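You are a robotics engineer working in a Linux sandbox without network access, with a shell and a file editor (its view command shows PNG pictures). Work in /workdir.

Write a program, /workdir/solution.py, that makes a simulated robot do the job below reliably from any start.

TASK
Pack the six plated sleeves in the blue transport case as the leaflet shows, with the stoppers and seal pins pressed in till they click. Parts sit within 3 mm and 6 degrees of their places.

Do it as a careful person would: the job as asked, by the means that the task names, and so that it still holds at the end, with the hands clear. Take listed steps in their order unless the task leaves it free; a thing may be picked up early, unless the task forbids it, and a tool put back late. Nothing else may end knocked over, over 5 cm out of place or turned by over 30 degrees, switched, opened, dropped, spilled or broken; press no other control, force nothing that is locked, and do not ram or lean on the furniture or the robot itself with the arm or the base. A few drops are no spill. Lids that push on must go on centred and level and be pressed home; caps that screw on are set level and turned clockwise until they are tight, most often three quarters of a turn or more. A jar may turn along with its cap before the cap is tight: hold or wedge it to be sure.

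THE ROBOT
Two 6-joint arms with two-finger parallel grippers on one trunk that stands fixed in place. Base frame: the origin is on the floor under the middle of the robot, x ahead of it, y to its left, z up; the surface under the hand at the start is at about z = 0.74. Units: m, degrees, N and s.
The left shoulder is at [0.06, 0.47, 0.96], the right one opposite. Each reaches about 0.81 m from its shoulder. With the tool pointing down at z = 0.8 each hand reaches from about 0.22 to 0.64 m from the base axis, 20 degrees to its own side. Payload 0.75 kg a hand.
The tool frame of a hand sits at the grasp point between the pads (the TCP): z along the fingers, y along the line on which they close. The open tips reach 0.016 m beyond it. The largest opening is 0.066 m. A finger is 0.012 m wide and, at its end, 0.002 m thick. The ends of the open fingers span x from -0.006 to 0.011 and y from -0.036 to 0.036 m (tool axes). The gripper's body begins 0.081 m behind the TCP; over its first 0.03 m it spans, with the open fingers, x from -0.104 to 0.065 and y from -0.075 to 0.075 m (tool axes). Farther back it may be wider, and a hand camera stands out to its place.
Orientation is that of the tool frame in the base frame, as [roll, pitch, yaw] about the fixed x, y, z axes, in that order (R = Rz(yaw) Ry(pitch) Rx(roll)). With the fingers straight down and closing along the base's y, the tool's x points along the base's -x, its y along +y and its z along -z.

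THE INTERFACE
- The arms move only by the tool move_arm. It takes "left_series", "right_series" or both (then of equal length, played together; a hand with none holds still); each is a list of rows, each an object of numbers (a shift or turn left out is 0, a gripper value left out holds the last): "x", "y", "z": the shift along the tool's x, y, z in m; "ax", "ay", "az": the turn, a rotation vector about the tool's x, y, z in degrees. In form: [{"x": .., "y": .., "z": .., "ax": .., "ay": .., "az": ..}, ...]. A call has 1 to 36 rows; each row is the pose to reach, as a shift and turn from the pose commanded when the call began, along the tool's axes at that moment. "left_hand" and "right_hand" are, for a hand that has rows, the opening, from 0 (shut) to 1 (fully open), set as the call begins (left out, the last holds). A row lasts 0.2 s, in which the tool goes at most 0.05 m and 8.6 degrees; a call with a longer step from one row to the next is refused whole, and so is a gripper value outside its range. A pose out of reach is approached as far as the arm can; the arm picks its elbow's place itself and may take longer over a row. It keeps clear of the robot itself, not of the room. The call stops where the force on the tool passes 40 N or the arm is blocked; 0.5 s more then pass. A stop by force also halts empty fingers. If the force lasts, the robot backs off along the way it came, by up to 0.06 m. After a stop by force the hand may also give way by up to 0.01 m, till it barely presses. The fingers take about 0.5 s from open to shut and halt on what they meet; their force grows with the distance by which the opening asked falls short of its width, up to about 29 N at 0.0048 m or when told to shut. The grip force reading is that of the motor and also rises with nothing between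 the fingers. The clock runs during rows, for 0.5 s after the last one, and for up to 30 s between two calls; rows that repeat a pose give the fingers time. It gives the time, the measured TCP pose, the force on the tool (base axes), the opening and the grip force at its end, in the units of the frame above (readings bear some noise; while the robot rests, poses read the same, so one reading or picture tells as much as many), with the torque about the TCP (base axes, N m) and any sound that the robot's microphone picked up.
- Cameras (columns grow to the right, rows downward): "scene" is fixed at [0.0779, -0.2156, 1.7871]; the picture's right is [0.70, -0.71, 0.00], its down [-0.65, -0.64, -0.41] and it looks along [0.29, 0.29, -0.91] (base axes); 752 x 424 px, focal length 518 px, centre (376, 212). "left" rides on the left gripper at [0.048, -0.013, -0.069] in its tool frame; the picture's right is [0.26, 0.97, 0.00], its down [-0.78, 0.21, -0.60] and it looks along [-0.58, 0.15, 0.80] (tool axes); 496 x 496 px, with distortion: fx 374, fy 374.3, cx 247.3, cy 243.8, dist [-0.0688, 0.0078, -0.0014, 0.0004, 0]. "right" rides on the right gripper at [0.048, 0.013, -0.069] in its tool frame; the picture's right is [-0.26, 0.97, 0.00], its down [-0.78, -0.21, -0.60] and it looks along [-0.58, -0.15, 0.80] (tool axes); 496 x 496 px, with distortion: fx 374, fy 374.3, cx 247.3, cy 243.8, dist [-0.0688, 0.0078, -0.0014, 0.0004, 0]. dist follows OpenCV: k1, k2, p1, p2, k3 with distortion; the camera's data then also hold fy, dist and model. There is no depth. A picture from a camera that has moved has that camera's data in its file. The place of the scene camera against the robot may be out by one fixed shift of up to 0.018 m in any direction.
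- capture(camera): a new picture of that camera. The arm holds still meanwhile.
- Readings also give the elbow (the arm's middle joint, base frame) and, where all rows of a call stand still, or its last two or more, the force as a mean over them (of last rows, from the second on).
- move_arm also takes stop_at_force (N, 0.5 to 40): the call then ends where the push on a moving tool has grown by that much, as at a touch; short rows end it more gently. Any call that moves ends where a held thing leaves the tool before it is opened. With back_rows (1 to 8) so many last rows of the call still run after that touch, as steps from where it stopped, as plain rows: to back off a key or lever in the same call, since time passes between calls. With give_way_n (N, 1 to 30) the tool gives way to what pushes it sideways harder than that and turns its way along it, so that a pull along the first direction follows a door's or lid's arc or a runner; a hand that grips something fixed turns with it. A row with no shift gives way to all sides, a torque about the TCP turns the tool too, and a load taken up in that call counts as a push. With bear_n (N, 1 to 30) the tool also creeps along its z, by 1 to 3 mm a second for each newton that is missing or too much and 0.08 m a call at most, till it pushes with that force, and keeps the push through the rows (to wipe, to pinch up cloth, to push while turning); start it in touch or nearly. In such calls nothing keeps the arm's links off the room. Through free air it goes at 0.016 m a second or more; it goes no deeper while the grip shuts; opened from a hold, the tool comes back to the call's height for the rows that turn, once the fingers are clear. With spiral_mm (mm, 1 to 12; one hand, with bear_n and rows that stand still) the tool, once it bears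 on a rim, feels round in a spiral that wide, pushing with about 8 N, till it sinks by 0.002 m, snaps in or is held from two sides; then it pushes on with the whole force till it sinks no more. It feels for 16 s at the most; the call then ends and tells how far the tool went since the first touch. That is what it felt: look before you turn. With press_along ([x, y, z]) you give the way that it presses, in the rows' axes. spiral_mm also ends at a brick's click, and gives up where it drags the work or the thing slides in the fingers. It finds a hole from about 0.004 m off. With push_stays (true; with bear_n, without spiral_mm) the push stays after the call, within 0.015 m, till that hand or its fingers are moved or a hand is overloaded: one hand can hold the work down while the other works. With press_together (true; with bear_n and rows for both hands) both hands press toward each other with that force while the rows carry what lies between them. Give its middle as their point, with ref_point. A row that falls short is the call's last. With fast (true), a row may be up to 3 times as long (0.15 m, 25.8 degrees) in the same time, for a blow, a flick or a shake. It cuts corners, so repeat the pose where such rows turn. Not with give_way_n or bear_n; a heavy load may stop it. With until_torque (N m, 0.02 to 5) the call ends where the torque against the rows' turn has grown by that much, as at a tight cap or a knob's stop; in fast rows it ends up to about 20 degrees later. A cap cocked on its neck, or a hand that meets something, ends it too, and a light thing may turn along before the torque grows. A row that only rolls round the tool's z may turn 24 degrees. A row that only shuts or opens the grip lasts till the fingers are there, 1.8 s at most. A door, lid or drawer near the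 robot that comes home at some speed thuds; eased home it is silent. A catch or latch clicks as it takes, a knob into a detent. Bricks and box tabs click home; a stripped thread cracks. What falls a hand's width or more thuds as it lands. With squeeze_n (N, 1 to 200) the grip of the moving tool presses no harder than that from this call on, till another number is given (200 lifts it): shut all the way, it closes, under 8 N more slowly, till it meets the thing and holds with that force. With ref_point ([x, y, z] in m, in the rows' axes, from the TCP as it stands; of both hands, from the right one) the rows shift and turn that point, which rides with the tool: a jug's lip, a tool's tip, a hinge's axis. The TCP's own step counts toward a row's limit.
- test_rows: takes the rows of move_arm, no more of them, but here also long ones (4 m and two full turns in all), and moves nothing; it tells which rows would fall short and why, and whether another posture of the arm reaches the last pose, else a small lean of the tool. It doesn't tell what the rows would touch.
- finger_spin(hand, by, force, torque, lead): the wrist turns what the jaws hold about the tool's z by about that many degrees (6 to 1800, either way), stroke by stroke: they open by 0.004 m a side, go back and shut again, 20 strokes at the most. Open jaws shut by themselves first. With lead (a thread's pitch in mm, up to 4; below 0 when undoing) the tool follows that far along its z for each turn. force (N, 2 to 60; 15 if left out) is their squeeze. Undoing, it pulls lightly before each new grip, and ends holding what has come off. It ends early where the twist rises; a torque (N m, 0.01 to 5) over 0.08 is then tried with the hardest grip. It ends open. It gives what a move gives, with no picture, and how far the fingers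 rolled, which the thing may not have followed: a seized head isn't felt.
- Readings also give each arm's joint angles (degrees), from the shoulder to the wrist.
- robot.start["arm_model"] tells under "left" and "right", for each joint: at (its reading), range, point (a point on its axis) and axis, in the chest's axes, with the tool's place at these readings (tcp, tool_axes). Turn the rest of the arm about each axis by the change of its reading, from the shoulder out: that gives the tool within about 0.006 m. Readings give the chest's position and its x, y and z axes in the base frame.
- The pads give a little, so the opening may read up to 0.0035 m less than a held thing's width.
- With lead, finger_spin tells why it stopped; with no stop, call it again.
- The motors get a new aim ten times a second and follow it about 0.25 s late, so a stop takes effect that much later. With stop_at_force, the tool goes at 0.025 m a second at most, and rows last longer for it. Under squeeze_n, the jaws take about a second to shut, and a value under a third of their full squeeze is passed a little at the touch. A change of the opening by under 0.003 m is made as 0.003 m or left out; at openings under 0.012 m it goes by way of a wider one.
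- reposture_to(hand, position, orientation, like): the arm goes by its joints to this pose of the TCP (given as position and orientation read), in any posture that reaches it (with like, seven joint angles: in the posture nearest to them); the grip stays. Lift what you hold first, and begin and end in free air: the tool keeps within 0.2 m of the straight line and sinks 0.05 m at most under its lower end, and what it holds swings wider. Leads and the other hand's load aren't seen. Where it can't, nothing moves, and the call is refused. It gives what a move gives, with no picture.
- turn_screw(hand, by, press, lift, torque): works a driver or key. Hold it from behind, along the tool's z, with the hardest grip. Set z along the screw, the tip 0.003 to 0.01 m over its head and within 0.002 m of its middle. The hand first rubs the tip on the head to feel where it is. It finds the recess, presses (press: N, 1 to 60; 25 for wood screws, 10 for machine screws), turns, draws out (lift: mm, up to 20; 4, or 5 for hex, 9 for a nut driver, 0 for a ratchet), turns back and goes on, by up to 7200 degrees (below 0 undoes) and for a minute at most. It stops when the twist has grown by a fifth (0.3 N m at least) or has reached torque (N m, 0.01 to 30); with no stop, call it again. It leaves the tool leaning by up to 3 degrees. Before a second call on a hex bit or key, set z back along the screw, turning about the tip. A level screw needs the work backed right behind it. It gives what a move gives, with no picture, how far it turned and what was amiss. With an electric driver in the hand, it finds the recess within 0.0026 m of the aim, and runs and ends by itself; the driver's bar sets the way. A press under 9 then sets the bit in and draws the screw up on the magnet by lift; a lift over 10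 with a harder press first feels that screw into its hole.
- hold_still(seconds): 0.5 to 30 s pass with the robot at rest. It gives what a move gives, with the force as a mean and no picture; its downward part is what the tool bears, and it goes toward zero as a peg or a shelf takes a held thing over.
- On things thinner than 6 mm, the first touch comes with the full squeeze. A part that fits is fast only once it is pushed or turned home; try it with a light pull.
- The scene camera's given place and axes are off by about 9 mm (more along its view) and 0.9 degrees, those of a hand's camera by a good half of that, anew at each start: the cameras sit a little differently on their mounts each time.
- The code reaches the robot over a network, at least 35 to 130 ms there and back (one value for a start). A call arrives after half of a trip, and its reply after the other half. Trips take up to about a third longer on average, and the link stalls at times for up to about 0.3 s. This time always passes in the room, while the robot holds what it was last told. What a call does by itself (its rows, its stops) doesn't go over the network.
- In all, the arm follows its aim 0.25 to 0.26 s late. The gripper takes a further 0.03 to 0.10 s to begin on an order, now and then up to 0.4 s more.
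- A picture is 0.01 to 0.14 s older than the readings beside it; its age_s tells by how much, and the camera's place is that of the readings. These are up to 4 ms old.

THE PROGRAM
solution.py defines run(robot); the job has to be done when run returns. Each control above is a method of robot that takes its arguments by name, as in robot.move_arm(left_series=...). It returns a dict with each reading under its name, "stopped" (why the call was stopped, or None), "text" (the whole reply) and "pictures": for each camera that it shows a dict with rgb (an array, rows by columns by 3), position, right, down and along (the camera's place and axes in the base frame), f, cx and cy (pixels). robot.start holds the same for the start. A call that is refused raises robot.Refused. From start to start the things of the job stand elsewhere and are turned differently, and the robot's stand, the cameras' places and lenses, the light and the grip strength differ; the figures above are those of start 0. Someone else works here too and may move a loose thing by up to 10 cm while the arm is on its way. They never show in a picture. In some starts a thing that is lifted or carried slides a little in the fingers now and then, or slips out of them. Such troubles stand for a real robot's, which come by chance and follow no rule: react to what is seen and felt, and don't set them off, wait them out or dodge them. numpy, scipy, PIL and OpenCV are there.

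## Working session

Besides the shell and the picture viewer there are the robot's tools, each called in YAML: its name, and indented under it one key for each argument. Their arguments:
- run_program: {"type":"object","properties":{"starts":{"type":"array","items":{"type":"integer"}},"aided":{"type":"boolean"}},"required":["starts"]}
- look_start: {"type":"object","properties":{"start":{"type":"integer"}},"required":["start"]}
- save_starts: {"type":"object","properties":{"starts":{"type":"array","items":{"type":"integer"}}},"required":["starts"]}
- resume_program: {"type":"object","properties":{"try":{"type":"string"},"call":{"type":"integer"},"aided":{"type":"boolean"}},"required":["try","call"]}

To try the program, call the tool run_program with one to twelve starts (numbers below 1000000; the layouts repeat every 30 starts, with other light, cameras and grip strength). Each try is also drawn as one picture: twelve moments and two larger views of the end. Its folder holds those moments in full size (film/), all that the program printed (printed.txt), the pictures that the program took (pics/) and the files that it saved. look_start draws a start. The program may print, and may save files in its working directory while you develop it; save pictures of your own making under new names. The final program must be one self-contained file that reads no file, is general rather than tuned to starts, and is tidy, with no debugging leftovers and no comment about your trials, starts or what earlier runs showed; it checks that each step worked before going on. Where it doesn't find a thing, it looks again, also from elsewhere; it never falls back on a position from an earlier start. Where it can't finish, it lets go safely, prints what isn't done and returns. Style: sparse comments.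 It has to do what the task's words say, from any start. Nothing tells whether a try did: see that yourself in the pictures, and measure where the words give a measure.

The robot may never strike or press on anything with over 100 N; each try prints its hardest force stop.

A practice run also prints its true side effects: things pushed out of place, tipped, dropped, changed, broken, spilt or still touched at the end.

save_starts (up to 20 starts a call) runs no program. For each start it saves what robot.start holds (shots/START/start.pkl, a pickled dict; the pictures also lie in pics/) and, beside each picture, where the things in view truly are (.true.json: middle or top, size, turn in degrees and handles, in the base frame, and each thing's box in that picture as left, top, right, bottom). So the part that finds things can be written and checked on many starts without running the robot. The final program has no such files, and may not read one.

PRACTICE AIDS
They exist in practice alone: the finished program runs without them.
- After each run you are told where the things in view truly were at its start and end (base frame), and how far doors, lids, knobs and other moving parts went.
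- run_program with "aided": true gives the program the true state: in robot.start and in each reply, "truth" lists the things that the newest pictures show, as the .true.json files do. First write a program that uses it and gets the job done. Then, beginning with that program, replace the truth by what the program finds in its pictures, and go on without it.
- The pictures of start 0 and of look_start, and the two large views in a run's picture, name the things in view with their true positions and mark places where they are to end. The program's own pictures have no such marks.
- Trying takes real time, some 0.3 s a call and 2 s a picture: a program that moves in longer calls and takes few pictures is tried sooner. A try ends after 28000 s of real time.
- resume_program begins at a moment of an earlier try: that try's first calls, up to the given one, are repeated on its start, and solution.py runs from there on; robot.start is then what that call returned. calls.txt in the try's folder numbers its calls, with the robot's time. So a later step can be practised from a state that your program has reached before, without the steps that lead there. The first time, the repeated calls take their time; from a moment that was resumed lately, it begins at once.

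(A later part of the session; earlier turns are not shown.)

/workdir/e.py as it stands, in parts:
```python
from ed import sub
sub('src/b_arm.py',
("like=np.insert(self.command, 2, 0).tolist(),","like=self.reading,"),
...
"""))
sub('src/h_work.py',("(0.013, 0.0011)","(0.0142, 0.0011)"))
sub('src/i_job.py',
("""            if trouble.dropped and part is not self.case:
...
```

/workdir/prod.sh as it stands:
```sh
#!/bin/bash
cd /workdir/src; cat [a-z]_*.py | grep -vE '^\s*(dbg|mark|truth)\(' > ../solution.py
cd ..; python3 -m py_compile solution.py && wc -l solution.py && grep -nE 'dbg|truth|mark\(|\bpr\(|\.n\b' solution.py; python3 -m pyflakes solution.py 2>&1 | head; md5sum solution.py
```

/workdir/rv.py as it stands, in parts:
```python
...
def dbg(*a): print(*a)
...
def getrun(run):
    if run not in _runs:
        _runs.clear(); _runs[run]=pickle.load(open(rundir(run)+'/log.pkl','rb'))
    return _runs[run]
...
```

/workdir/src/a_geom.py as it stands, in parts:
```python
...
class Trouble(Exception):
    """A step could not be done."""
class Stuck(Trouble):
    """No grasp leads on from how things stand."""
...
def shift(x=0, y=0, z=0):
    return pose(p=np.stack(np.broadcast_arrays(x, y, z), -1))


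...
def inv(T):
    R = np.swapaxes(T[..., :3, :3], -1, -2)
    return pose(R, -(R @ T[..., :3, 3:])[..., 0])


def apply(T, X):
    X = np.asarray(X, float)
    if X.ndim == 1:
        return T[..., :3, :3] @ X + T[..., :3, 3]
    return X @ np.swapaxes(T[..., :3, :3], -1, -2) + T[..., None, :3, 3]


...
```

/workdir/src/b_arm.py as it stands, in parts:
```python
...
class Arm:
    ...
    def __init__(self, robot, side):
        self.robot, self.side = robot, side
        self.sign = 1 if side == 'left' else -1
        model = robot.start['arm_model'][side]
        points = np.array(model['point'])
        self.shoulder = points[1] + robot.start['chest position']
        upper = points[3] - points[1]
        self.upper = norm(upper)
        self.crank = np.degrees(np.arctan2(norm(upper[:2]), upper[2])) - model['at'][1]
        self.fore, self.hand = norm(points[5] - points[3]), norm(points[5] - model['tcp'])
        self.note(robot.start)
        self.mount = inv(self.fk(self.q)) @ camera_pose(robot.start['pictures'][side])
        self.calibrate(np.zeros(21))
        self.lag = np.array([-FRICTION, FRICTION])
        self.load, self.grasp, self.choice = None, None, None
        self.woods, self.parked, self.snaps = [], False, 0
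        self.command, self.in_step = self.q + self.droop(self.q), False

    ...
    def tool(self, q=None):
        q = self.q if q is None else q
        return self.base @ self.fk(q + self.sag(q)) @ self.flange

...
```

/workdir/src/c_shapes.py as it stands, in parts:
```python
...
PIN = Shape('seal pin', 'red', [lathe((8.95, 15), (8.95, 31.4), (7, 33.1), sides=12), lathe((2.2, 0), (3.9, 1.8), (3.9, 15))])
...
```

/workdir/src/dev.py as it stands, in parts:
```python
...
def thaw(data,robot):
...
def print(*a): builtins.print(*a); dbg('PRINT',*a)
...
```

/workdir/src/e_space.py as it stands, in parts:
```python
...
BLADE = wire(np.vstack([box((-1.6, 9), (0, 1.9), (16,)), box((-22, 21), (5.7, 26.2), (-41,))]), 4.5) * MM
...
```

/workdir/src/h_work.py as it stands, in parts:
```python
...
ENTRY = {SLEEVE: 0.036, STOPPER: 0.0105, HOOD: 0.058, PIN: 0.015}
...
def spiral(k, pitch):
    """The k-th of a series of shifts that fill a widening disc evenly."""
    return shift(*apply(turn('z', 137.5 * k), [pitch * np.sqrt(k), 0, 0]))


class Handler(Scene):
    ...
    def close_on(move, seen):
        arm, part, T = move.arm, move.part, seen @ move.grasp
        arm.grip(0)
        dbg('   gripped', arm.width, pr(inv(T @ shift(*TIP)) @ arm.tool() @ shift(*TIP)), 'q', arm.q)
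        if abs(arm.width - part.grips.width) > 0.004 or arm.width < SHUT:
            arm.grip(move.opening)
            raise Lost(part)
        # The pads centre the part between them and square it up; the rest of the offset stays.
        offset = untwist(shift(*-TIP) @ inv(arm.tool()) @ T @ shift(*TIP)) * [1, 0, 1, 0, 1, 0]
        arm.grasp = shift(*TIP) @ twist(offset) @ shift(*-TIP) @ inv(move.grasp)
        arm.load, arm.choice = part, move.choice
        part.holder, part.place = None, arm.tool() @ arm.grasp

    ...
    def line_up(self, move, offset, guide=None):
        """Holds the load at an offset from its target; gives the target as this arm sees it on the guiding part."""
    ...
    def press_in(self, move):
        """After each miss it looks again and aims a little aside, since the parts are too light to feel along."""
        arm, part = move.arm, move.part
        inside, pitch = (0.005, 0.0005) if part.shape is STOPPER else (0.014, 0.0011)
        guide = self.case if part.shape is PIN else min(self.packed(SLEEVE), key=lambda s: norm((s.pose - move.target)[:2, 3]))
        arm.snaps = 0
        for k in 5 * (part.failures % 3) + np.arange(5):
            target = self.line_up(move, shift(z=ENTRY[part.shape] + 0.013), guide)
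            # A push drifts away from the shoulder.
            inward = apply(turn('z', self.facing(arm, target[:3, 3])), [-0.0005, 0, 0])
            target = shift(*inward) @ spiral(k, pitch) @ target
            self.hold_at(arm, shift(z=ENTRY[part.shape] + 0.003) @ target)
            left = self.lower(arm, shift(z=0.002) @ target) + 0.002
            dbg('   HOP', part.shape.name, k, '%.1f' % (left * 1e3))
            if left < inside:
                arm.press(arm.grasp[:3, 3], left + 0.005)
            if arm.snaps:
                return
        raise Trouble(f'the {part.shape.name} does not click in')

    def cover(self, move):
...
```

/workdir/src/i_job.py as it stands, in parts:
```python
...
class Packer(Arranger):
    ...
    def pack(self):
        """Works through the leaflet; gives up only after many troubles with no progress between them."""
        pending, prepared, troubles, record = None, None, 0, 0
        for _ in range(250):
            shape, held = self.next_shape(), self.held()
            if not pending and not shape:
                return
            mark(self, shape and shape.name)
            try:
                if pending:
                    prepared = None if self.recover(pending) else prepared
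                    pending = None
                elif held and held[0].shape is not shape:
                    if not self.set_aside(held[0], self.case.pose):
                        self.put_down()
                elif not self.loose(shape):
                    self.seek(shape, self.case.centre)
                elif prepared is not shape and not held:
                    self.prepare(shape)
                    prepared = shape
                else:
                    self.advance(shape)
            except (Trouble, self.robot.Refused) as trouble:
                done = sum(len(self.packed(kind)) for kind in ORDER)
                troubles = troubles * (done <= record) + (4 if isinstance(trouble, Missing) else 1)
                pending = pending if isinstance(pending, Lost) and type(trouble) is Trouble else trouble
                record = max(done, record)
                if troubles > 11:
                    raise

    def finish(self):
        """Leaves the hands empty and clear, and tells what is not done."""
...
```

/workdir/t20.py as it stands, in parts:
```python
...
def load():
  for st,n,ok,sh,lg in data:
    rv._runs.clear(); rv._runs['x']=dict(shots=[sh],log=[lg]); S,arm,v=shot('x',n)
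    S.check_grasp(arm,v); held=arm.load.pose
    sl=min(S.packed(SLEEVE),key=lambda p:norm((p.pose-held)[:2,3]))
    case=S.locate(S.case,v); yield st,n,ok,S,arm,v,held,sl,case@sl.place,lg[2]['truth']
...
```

```bash
cd /workdir && grep -n -B3 -A8 "except (Trouble, self.robot.Refused) as trouble" src/i_job.py | head -30; python3 - <<'E'
def rep(p,a,b):
    s=open(p).read(); assert s.count(a)==1,(p,a,s.count(a)); open(p,'w').write(s.replace(a,b))
rep('src/b_arm.py',"self.woods, self.parked, self.snaps = [], False, 0","self.woods, self.parked, self.snaps, self.misses = [], False, 0, 0")
rep('src/h_work.py',"        arm.load, arm.choice = part, move.choice\n","        arm.load, arm.choice, arm.misses = part, move.choice, 0\n")
rep('src/h_work.py',"""        for k in 5 * (part.failures % 3) + np.arange(5):
            target = self.line_up(move, shift(z=ENTRY[part.shape] + 0.013), guide)
""","""        for _ in range(5):
            target = self.line_up(move, shift(z=ENTRY[part.shape] + 0.013), guide)
            # Fingers that reach past the pin's head would meet the case before it clicks.
            if part.shape is PIN and apply(inv(arm.grasp), BLADE)[:, 2].min() < ENTRY[PIN]:
                raise Stuck('the seal pin has slid up between the fingers')
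""")
rep('src/h_work.py',"spiral(k, pitch) @ target","spiral(arm.misses, pitch) @ target")
rep('src/h_work.py',"dbg('   HOP', part.shape.name, k,","dbg('   HOP', part.shape.name, arm.misses,")
rep('src/h_work.py',"""            if arm.snaps:
                return
        raise Trouble(f'the {part.shape.name} does not click in')""","""            if arm.snaps:
                return
            arm.misses += 1
        raise Trouble(f'the {part.shape.name} does not click in')""")
rep('src/i_job.py',"""                if troubles > 11:
                    raise
""","""                if troubles > 11:
                    raise
                print(f'Recovering: {trouble}.')
""")
E
cat > t_low.py <<'E'
from rv import *
out=[]
for d in sorted(glob.glob('/workdir/runs/04[12]_*')+glob.glob('/workdir/runs/040_*')):
    run='%d_%s'%(int(d.split('/')[-1][:3]),d.split('start')[1]); D=getrun(run); r=[]
    for n,side,st in D['shots'][-60:]:
        S=thaw(st,None); arm=S.arms[side=='right']
        if arm.load and arm.load.shape.name=='seal pin' and (arm.tool()@arm.grasp)[2,2]>.95:
            r.append(apply(inv(arm.grasp),BLADE)[:,2].min()*1e3)
    out.append((run,np.round(min(r),1) if r else None))
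print([(a,float(b) if b else b) for a,b in out])
E
python3 t_low.py 2>&1 | tail -5
```

```text
374-                    prepared = shape
375-                else:
376-                    self.advance(shape)
377:            except (Trouble, self.robot.Refused) as trouble:
378-                done = sum(len(self.packed(kind)) for kind in ORDER)
379-                troubles = troubles * (done <= record) + (4 if isinstance(trouble, Missing) else 1)
380-                pending = pending if isinstance(pending, Lost) and type(trouble) is Trouble else trouble
381-                record = max(done, record)
382-                if troubles > 11:
383-                    raise
384-
385-    def finish(self):
--
387-        for step in (self.back_off, self.put_down, *(functools.partial(self.park, arm) for arm in self.arms)):
388-            try:
389-                step()
390:            except (Trouble, self.robot.Refused) as trouble:
391-                print(f'While clearing the hands: {trouble}.')
392-        left = [f'{WANTED[shape] - len(self.packed(shape))} x {shape.name}' for shape in ORDER if len(self.packed(shape)) < WANTED[shape]]
393-        left += ['centring a sleeve' for part in self.packed(STOPPER) if norm(self.astray(part)) > 0.003]
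394-        print('Not done: ' + ', '.join(left) + '.' if left else 'The case is packed and sealed.')
395-
396-
397-def run(robot):
398-    packer = Packer(robot)
Traceback (most recent call last):
  File "/workdir/t_low.py", line 6, in <module>
    S=thaw(st,None); arm=S.arms[side=='right']
  File "<string>", line 2088, in thaw
TypeError: cannot unpack non-iterable NoneType object
```

```bash
cd /workdir && sed -i 's/^        S=thaw(st,None); arm/        if st is None: continue\n        S=thaw(st,None); arm/' t_low.py && python3 t_low.py 2>&1 | tail -5; ./prod.sh; diff solution.py old/prod_043.py
```

```text
[('40_91', 20.4), ('40_92', 20.4), ('40_93', 19.9), ('40_94', 19.5), ('40_95', 19.9), ('40_96', 20.0), ('40_97', 19.5), ('40_98', 20.0), ('41_100', 19.9), ('41_101', 19.1), ('41_102', 18.9), ('41_103', 19.9), ('41_104', 19.4), ('41_105', 20.2), ('41_106', 20.4), ('41_99', 20.0), ('42_107', 20.6), ('42_108', 20.3), ('42_109', 20.0), ('42_110', 19.7), ('42_111', 19.4), ('42_112', 19.3), ('42_132', 19.8), ('42_133', 19.7)]
2017 solution.py
python3.13: No module named pyflakes
84a02d57aa28a8e8888ae4550a362ddd  solution.py
140c140
<         self.woods, self.parked, self.snaps, self.misses = [], False, 0, 0
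---
>         self.woods, self.parked, self.snaps = [], False, 0
1452c1452
<         arm.load, arm.choice, arm.misses = part, move.choice, 0
---
>         arm.load, arm.choice = part, move.choice
1594c1594
<         for _ in range(5):
---
>         for k in 5 * (part.failures % 3) + np.arange(5):
1596,1598d1595
<             # Fingers that reach past the pin's head would meet the case before it clicks.
<             if part.shape is PIN and apply(inv(arm.grasp), BLADE)[:, 2].min() < ENTRY[PIN]:
<                 raise Stuck('the seal pin has slid up between the fingers')
1601c1598
<             target = shift(*inward) @ spiral(arm.misses, pitch) @ target
---
>             target = shift(*inward) @ spiral(k, pitch) @ target
1608d1604
<             arm.misses += 1
1996d1991
<                 print(f'Recovering: {trouble}.')
```

run_program:
  starts: [129,130,131,134,135,136,137,151]
  aided: false

```text
start 129: the program ran to its end; ended at 1606 s after 868 calls; force stops 0; side effects: none; picture: runs/045_start129/film.png
truly, at the start (base frame, m): transport case middle [0.461, 0.087, 0.76], turned -92.0 degrees; long divider middle [0.624, 0.329, 0.765], turned -90.0 degrees; short divider middle [0.554, 0.329, 0.765], turned -90.0 degrees; short divider middle [0.589, 0.329, 0.765], turned -90.0 degrees; plated sleeve middle [0.633, 0.199, 0.769], turned -69.0 degrees; plated sleeve middle [0.323, 0.464, 0.769], turned -126.0 degrees; plated sleeve middle [0.411, 0.459, 0.769], turned 162.0 degrees; plated sleeve middle [0.308, 0.347, 0.769], turned -58.0 degrees; plated sleeve middle [0.329, 0.275, 0.769], turned -99.0 degrees; plated sleeve middle [0.386, 0.387, 0.769], turned 157.0 degrees; clear hood middle [0.692, -0.255, 0.784],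 turned -47.0 degrees; green stopper middle [0.414, 0.297, 0.753], turned 4.0 degrees; green stopper middle [0.627, 0.088, 0.753], turned 93.0 degrees; green stopper middle [0.333, 0.167, 0.753], turned 30.0 degrees; green stopper middle [0.568, 0.134, 0.753], turned 12.0 degrees; green stopper middle [0.29, -0.072, 0.753], turned -18.0 degrees
truly, at the end (base frame, m): transport case middle [0.464, 0.083, 0.76], turned -92.0 degrees; long divider middle [0.464, 0.083, 0.761], turned -92.0 degrees; short divider middle [0.465, 0.106, 0.761], turned -2.0 degrees; short divider middle [0.464, 0.061, 0.761], turned -2.0 degrees; plated sleeve middle [0.442, 0.13, 0.773], turned 128.0 degrees; plated sleeve middle [0.488, 0.128, 0.773], turned -77.0 degrees; plated sleeve middle [0.441, 0.083, 0.773], turned 118.0 degrees; clear hood middle [0.465, 0.084, 0.804], turned 88.0 degrees; green stopper middle [0.441, 0.083, 0.805], turned -15.0 degrees; green stopper middle [0.486, 0.083, 0.805], turned 53.0 degrees; green stopper middle [0.442, 0.13, 0.805], turned 38.0 degrees; green stopper middle [0.44, 0.039, 0.805], turned 24.0 degrees; green stopper middle [0.488, 0.128, 0.805], turned 38.0 degrees; green stopper middle [0.485, 0.036, 0.805], turned -79.0 degrees; seal pin middle [0.467, 0.18, 0.765], turned 27.0 degrees; divider rack middle [0.588, 0.329, 0.749], turned -90.0 degrees
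Recovering: the sleeve slipped from the hand.
The case is packed and sealed.

start 130: the program ran to its end; ended at 2319 s after 1085 calls; force stops 0; side effects: none; picture: runs/045_start130/film.png
truly, at the start (base frame, m): transport case middle [0.556, 0.083, 0.76], turned -90.0 degrees; long divider middle [0.691, 0.306, 0.765], turned -96.0 degrees; short divider middle [0.621, 0.313, 0.765], turned -96.0 degrees; short divider middle [0.656, 0.309, 0.765], turned -96.0 degrees; plated sleeve middle [0.344, 0.147, 0.769], turned -167.0 degrees; plated sleeve middle [0.402, -0.027, 0.769], turned 71.0 degrees; plated sleeve middle [0.479, 0.297, 0.769], turned -104.0 degrees; plated sleeve middle [0.464, 0.168, 0.769], turned 105.0 degrees; plated sleeve middle [0.54, 0.521, 0.769], turned 11.0 degrees; plated sleeve middle [0.528, 0.357, 0.769], turned -99.0 degrees; clear hood middle [0.675, -0.123, 0.784], turned 90.0 degrees; green stopper middle [0.47, -0.115, 0.753], turned 167.0 degrees; green stopper middle [0.416, -0.085, 0.753], turned 1.0 degrees; green stopper middle [0.563, -0.132, 0.753], turned 91.0 degrees; green stopper middle [0.486, -0.24, 0.753], turned 150.0 degrees; green stopper middle [0.379, -0.151, 0.753], turned -76.0 degrees
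truly, at the end (base frame, m): transport case middle [0.562, 0.078, 0.76], turned -89.0 degrees; long divider middle [0.562, 0.078, 0.761], turned -89.0 degrees; short divider middle [0.562, 0.1, 0.761], turned 1.0 degrees; short divider middle [0.563, 0.055, 0.761], turned 1.0 degrees; plated sleeve middle [0.54, 0.033, 0.773], turned 156.0 degrees; plated sleeve middle [0.584, 0.124, 0.773], turned 99.0 degrees; plated sleeve middle [0.54, 0.078, 0.773], turned -164.0 degrees; plated sleeve middle [0.584, 0.078, 0.773], turned 89.0 degrees; plated sleeve middle [0.538, 0.123, 0.773], turned -40.0 degrees; plated sleeve middle [0.584, 0.033, 0.773], turned 156.0 degrees; clear hood middle [0.562, 0.077, 0.804], turned -89.0 degrees; green stopper middle [0.584, 0.033, 0.805], turned -174.0 degrees; green stopper middle [0.54, 0.078, 0.805], turned 14.0 degrees; green stopper middle [0.54, 0.033, 0.805], turned 77.0 degrees; green stopper middle [0.538, 0.123, 0.805], turned -165.0 degrees; green stopper middle [0.584, 0.078, 0.805], turned -33.0 degrees
Recovering: the sleeve slipped from the hand.
Recovering: the sleeve slipped from the hand.
Recovering: the sleeve slipped from the hand.
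Recovering: the seal pin sits askew in the hand.
The case is packed and sealed.

start 131: the program ran to its end; ended at 1926 s after 955 calls; force stops 0; side effects: none; picture: runs/045_start131/film.png
truly, at the start (base frame, m): transport case middle [0.458, -0.016, 0.76], turned -95.0 degrees; long divider middle [0.606, 0.255, 0.765], turned -98.0 degrees; short divider middle [0.537, 0.266, 0.765], turned -98.0 degrees; short divider middle [0.572, 0.261, 0.765], turned -98.0 degrees; plated sleeve middle [0.456, 0.325, 0.769], turned -43.0 degrees; plated sleeve middle [0.36, 0.095, 0.769], turned 162.0 degrees; plated sleeve middle [0.726, 0.264, 0.769], turned 46.0 degrees; plated sleeve middle [0.422, 0.232, 0.769], turned -102.0 degrees; plated sleeve middle [0.462, 0.138, 0.769], turned 171.0 degrees; plated sleeve middle [0.297, 0.071, 0.769], turned -151.0 degrees; clear hood middle [0.601, -0.315, 0.784], turned -91.0 degrees; green stopper middle [0.604, 0.002, 0.753], turned 172.0 degrees; green stopper middle [0.505, -0.328, 0.753], turned 19.0 degrees; green stopper middle [0.348, -0.16, 0.753], turned -74.0 degrees; green stopper middle [0.41, -0.211, 0.753], turned -58.0 degrees; green stopper middle [0.579, 0.127, 0.753], turned -41.0 degrees
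truly, at the end (base frame, m): transport case middle [0.451, 0.014, 0.76], turned -120.0 degrees; long divider middle [0.45, 0.014, 0.761], turned -120.0 degrees; short divider middle [0.462, 0.034, 0.761], turned -30.0 degrees; short divider middle [0.439, -0.005, 0.761], turned -29.0 degrees; plated sleeve middle [0.493, 0.042, 0.773], turned -106.0 degrees; plated sleeve middle [0.409, -0.014, 0.773], turned 167.0 degrees; plated sleeve middle [0.47, 0.004, 0.773], turned 30.0 degrees; plated sleeve middle [0.432, 0.025, 0.773], turned -172.0 degrees; plated sleeve middle [0.453, 0.065, 0.773], turned 169.0 degrees; plated sleeve middle [0.448, -0.036, 0.773], turned -171.0 degrees; clear hood middle [0.451, 0.014, 0.804], turned -120.0 degrees; green stopper middle [0.453, 0.065, 0.805], turned -160.0 degrees; green stopper middle [0.409, -0.014, 0.805], turned 39.0 degrees; green stopper middle [0.432, 0.025, 0.805], turned -123.0 degrees; green stopper middle [0.448, -0.036, 0.805], turned -85.0 degrees; green stopper middle [0.493, 0.042, 0.805], turned -21.0 degrees
Recovering: lost sight of the stopper.
The case is packed and sealed.

start 134: the program ran to its end; ended at 1753 s after 881 calls; force stops 0; side effects: none; picture: runs/045_start134/film.png
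truly, at the start (base frame, m): transport case middle [0.538, 0.028, 0.76], turned 22.0 degrees; long divider middle [0.603, 0.249, 0.765], turned -94.0 degrees; short divider middle [0.534, 0.254, 0.765], turned -94.0 degrees; short divider middle [0.568, 0.251, 0.765], turned -94.0 degrees; plated sleeve middle [0.319, 0.418, 0.769], turned -117.0 degrees; plated sleeve middle [0.378, 0.261, 0.769], turned 54.0 degrees; plated sleeve middle [0.289, 0.233, 0.769], turned -121.0 degrees; plated sleeve middle [0.413, 0.375, 0.769], turned 112.0 degrees; plated sleeve middle [0.294, 0.337, 0.769], turned 87.0 degrees; plated sleeve middle [0.603, 0.411, 0.769], turned -16.0 degrees; clear hood middle [0.555, -0.289, 0.784], turned 85.0 degrees; green stopper middle [0.5, -0.118, 0.753], turned -39.0 degrees; green stopper middle [0.569, -0.129, 0.753], turned 153.0 degrees; green stopper middle [0.376, -0.372, 0.753], turned 26.0 degrees; green stopper middle [0.355, -0.308, 0.753], turned 131.0 degrees; green stopper middle [0.376, -0.061, 0.753], turned 128.0 degrees
truly, at the end (base frame, m): transport case middle [0.422, 0.098, 0.76], turned -59.0 degrees; long divider middle [0.422, 0.098, 0.761], turned -59.0 degrees; short divider middle [0.411, 0.117, 0.761], turned 31.0 degrees; plated sleeve middle [0.419, 0.148, 0.773], turned -112.0 degrees; plated sleeve middle [0.442, 0.109, 0.773], turned 71.0 degrees; plated sleeve middle [0.38, 0.124, 0.773], turned -123.0 degrees; plated sleeve middle [0.402, 0.086, 0.773], turned 77.0 degrees; plated sleeve middle [0.464, 0.071, 0.773], turned 103.0 degrees; plated sleeve middle [0.426, 0.047, 0.773], turned -59.0 degrees; clear hood middle [0.423, 0.098, 0.804], turned -59.0 degrees; green stopper middle [0.426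, 0.047, 0.805], turned -20.0 degrees; green stopper middle [0.402, 0.086, 0.805], turned -149.0 degrees; green stopper middle [0.419, 0.148, 0.805], turned -45.0 degrees; green stopper middle [0.442, 0.109, 0.805], turned 37.0 degrees; green stopper middle [0.464, 0.071, 0.805], turned 140.0 degrees; green stopper middle [0.38, 0.124, 0.805], turned -44.0 degrees
Recovering: the short divider does not slide in.
Recovering: lost sight of the sleeve.
The case is packed and sealed.

start 135: the program ran to its end; ended at 1775 s after 909 calls; force stops 0; side effects: none; picture: runs/045_start135/film.png
truly, at the start (base frame, m): transport case middle [0.527, 0.06, 0.76], turned 155.0 degrees; long divider middle [0.535, 0.319, 0.765], turned -87.0 degrees; short divider middle [0.465, 0.316, 0.765], turned -87.0 degrees; short divider middle [0.5, 0.318, 0.765], turned -87.0 degrees; plated sleeve middle [0.284, 0.177, 0.769], turned 70.0 degrees; plated sleeve middle [0.307, -0.078, 0.769], turned 46.0 degrees; plated sleeve middle [0.38, 0.234, 0.769], turned 173.0 degrees; plated sleeve middle [0.3, 0.431, 0.769], turned 166.0 degrees; plated sleeve middle [0.351, 0.116, 0.769], turned 100.0 degrees; plated sleeve middle [0.375, 0.37, 0.769], turned 176.0 degrees; clear hood middle [0.556, -0.307, 0.784], turned 18.0 degrees; green stopper middle [0.366, -0.323, 0.753], turned -59.0 degrees; green stopper middle [0.378, -0.173, 0.753], turned -136.0 degrees; green stopper middle [0.485, -0.108, 0.753], turned -89.0 degrees; green stopper middle [0.48, -0.189, 0.753], turned -44.0 degrees; green stopper middle [0.372, -0.08, 0.753], turned 123.0 degrees
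truly, at the end (base frame, m): transport case middle [0.44, 0.098, 0.76], turned 104.0 degrees; long divider middle [0.44, 0.098, 0.761], turned -76.0 degrees; short divider middle [0.434, 0.12, 0.761], turned 15.0 degrees; short divider middle [0.446, 0.076, 0.761], turned 14.0 degrees; plated sleeve middle [0.418, 0.093, 0.773], turned 60.0 degrees; plated sleeve middle [0.473, 0.061, 0.773], turned 94.0 degrees; plated sleeve middle [0.45, 0.148, 0.773], turned 169.0 degrees; plated sleeve middle [0.461, 0.105, 0.773], turned 113.0 degrees; plated sleeve middle [0.429, 0.049, 0.773], turned 78.0 degrees; plated sleeve middle [0.407, 0.136, 0.773], turned 170.0 degrees; clear hood middle [0.44, 0.098, 0.804], turned 104.0 degrees; green stopper middle [0.45, 0.148, 0.805], turned 50.0 degrees; green stopper middle [0.407, 0.136, 0.805], turned 129.0 degrees; green stopper middle [0.429, 0.049, 0.805], turned -105.0 degrees; green stopper middle [0.418, 0.093, 0.805], turned 63.0 degrees; green stopper middle [0.473, 0.061, 0.805], turned 135.0 degrees
The case is packed and sealed.

start 136: the program ran to its end; ended at 1865 s after 926 calls; force stops 0; side effects: none; picture: runs/045_start136/film.png
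truly, at the start (base frame, m): transport case middle [0.619, 0.07, 0.76], turned 94.0 degrees; long divider middle [0.648, 0.441, 0.765], turned -71.0 degrees; short divider middle [0.581, 0.418, 0.765], turned -71.0 degrees; short divider middle [0.615, 0.429, 0.765], turned -71.0 degrees; plated sleeve middle [0.484, -0.069, 0.769], turned -111.0 degrees; plated sleeve middle [0.432, 0.405, 0.769], turned 169.0 degrees; plated sleeve middle [0.493, 0.399, 0.769], turned 106.0 degrees; plated sleeve middle [0.359, 0.343, 0.769], turned -144.0 degrees; plated sleeve middle [0.461, 0.236, 0.769], turned -11.0 degrees; plated sleeve middle [0.479, 0.172, 0.769], turned -178.0 degrees; clear hood middle [0.67, -0.195, 0.784], turned -96.0 degrees; green stopper middle [0.463, -0.156, 0.753], turned -4.0 degrees; green stopper middle [0.348, 0.081, 0.753], turned -104.0 degrees; green stopper middle [0.46, 0.012, 0.753], turned 114.0 degrees; green stopper middle [0.497, 0.068, 0.753], turned 116.0 degrees; green stopper middle [0.55, 0.239, 0.753], turned 16.0 degrees
truly, at the end (base frame, m): transport case middle [0.398, -0.086, 0.76], turned 77.0 degrees; long divider middle [0.398, -0.086, 0.761], turned -104.0 degrees; plated sleeve middle [0.41, -0.135, 0.773], turned -104.0 degrees; plated sleeve middle [0.366, -0.124, 0.773], turned -157.0 degrees; plated sleeve middle [0.377, -0.08, 0.773], turned 71.0 degrees; plated sleeve middle [0.421, -0.091, 0.773], turned -137.0 degrees; plated sleeve middle [0.431, -0.049, 0.773], turned -51.0 degrees; plated sleeve middle [0.387, -0.036, 0.773], turned 162.0 degrees; clear hood middle [0.399, -0.086, 0.804], turned -103.0 degrees; green stopper middle [0.366, -0.124, 0.805], turned 59.0 degrees; green stopper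 middle [0.431, -0.049, 0.805], turned -104.0 degrees; green stopper middle [0.421, -0.091, 0.805], turned 88.0 degrees; green stopper middle [0.387, -0.036, 0.805], turned 104.0 degrees; green stopper middle [0.377, -0.08, 0.805], turned -49.0 degrees; green stopper middle [0.41, -0.135, 0.805], turned 113.0 degrees; seal pin middle [0.421, 0.008, 0.766], turned 68.0 degrees
Recovering: lost sight of the sleeve.
The case is packed and sealed.

start 137: the program ran to its end; ended at 1641 s after 851 calls; force stops 0; side effects: none; picture: runs/045_start137/film.png
truly, at the start (base frame, m): transport case middle [0.564, -0.037, 0.76], turned -51.0 degrees; long divider middle [0.588, 0.221, 0.765], turned -64.0 degrees; short divider middle [0.525, 0.191, 0.765], turned -64.0 degrees; short divider middle [0.556, 0.206, 0.765], turned -64.0 degrees; plated sleeve middle [0.305, 0.372, 0.769], turned -103.0 degrees; plated sleeve middle [0.464, 0.336, 0.769], turned -50.0 degrees; plated sleeve middle [0.411, 0.143, 0.769], turned 80.0 degrees; plated sleeve middle [0.317, 0.184, 0.769], turned 33.0 degrees; plated sleeve middle [0.402, 0.205, 0.769], turned 114.0 degrees; plated sleeve middle [0.384, 0.298, 0.769], turned 112.0 degrees; clear hood middle [0.602, -0.331, 0.784], turned 171.0 degrees; green stopper middle [0.511, -0.197, 0.753], turned -152.0 degrees; green stopper middle [0.419, -0.06, 0.753], turned 98.0 degrees; green stopper middle [0.429, -0.278, 0.753], turned -1.0 degrees; green stopper middle [0.319, -0.344, 0.753], turned 65.0 degrees; green stopper middle [0.287, 0.012, 0.753], turned 86.0 degrees
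truly, at the end (base frame, m): transport case middle [0.464, 0.041, 0.76], turned -90.0 degrees; long divider middle [0.464, 0.041, 0.761], turned -90.0 degrees; short divider middle [0.464, 0.063, 0.761], turned 0.0 degrees; short divider middle [0.464, 0.018, 0.761], turned 0.0 degrees; plated sleeve middle [0.485, 0.04, 0.773], turned -173.0 degrees; plated sleeve middle [0.441, 0.086, 0.773], turned -73.0 degrees; plated sleeve middle [0.485, 0.086, 0.773], turned 88.0 degrees; plated sleeve middle [0.441, -0.004, 0.773], turned -5.0 degrees; plated sleeve middle [0.441, 0.04, 0.773], turned 99.0 degrees; plated sleeve middle [0.486, -0.005, 0.773], turned 39.0 degrees; clear hood middle [0.463, 0.041, 0.804], turned -90.0 degrees; green stopper middle [0.441, -0.004, 0.805], turned -141.0 degrees; green stopper middle [0.486, -0.005, 0.805], turned 79.0 degrees; green stopper middle [0.441, 0.04, 0.805], turned -40.0 degrees; green stopper middle [0.485, 0.086, 0.805], turned -43.0 degrees; green stopper middle [0.441, 0.086, 0.805], turned 140.0 degrees
Recovering: lost sight of the sleeve.
The case is packed and sealed.

start 151: the program ran to its end; ended at 2096 s after 1039 calls; force stops 0; side effects: none; picture: runs/045_start151/film.png
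truly, at the start (base frame, m): transport case middle [0.589, -0.048, 0.76], turned -86.0 degrees; long divider middle [0.602, 0.24, 0.765], turned -91.0 degrees; short divider middle [0.532, 0.241, 0.765], turned -91.0 degrees; short divider middle [0.567, 0.24, 0.765], turned -91.0 degrees; plated sleeve middle [0.348, 0.205, 0.769], turned 65.0 degrees; plated sleeve middle [0.473, 0.182, 0.769], turned -63.0 degrees; plated sleeve middle [0.285, 0.054, 0.769], turned 151.0 degrees; plated sleeve middle [0.627, 0.101, 0.769], turned 78.0 degrees; plated sleeve middle [0.47, 0.342, 0.769], turned 121.0 degrees; plated sleeve middle [0.43, -0.02, 0.769], turned 166.0 degrees; clear hood middle [0.581, -0.313, 0.784], turned 118.0 degrees; green stopper middle [0.431, -0.111, 0.753], turned 166.0 degrees; green stopper middle [0.362, -0.375, 0.753], turned 130.0 degrees; green stopper middle [0.319, -0.174, 0.753], turned 98.0 degrees; green stopper middle [0.428, -0.27, 0.753], turned 112.0 degrees; green stopper middle [0.498, -0.116, 0.753], turned -173.0 degrees
truly, at the end (base frame, m): transport case middle [0.437, 0.097, 0.76], turned -60.0 degrees; long divider middle [0.437, 0.097, 0.761], turned -60.0 degrees; short divider middle [0.425, 0.117, 0.761], turned 30.0 degrees; short divider middle [0.448, 0.077, 0.761], turned 30.0 degrees; plated sleeve middle [0.439, 0.047, 0.773], turned 59.0 degrees; plated sleeve middle [0.394, 0.123, 0.773], turned -99.0 degrees; plated sleeve middle [0.417, 0.085, 0.773], turned 160.0 degrees; plated sleeve middle [0.434, 0.148, 0.773], turned 96.0 degrees; plated sleeve middle [0.478, 0.069, 0.773], turned -136.0 degrees; clear hood middle [0.437, 0.097, 0.804], turned -60.0 degrees; green stopper middle [0.417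, 0.085, 0.805], turned 135.0 degrees; green stopper middle [0.434, 0.148, 0.805], turned 111.0 degrees; green stopper middle [0.478, 0.069, 0.805], turned -16.0 degrees; green stopper middle [0.456, 0.107, 0.805], turned -104.0 degrees; green stopper middle [0.439, 0.047, 0.805], turned 174.0 degrees; green stopper middle [0.394, 0.123, 0.805], turned 97.0 degrees
Recovering: the sleeve slipped from the hand.
Recovering: the sleeve slipped from the hand.
The case is packed and sealed.
```

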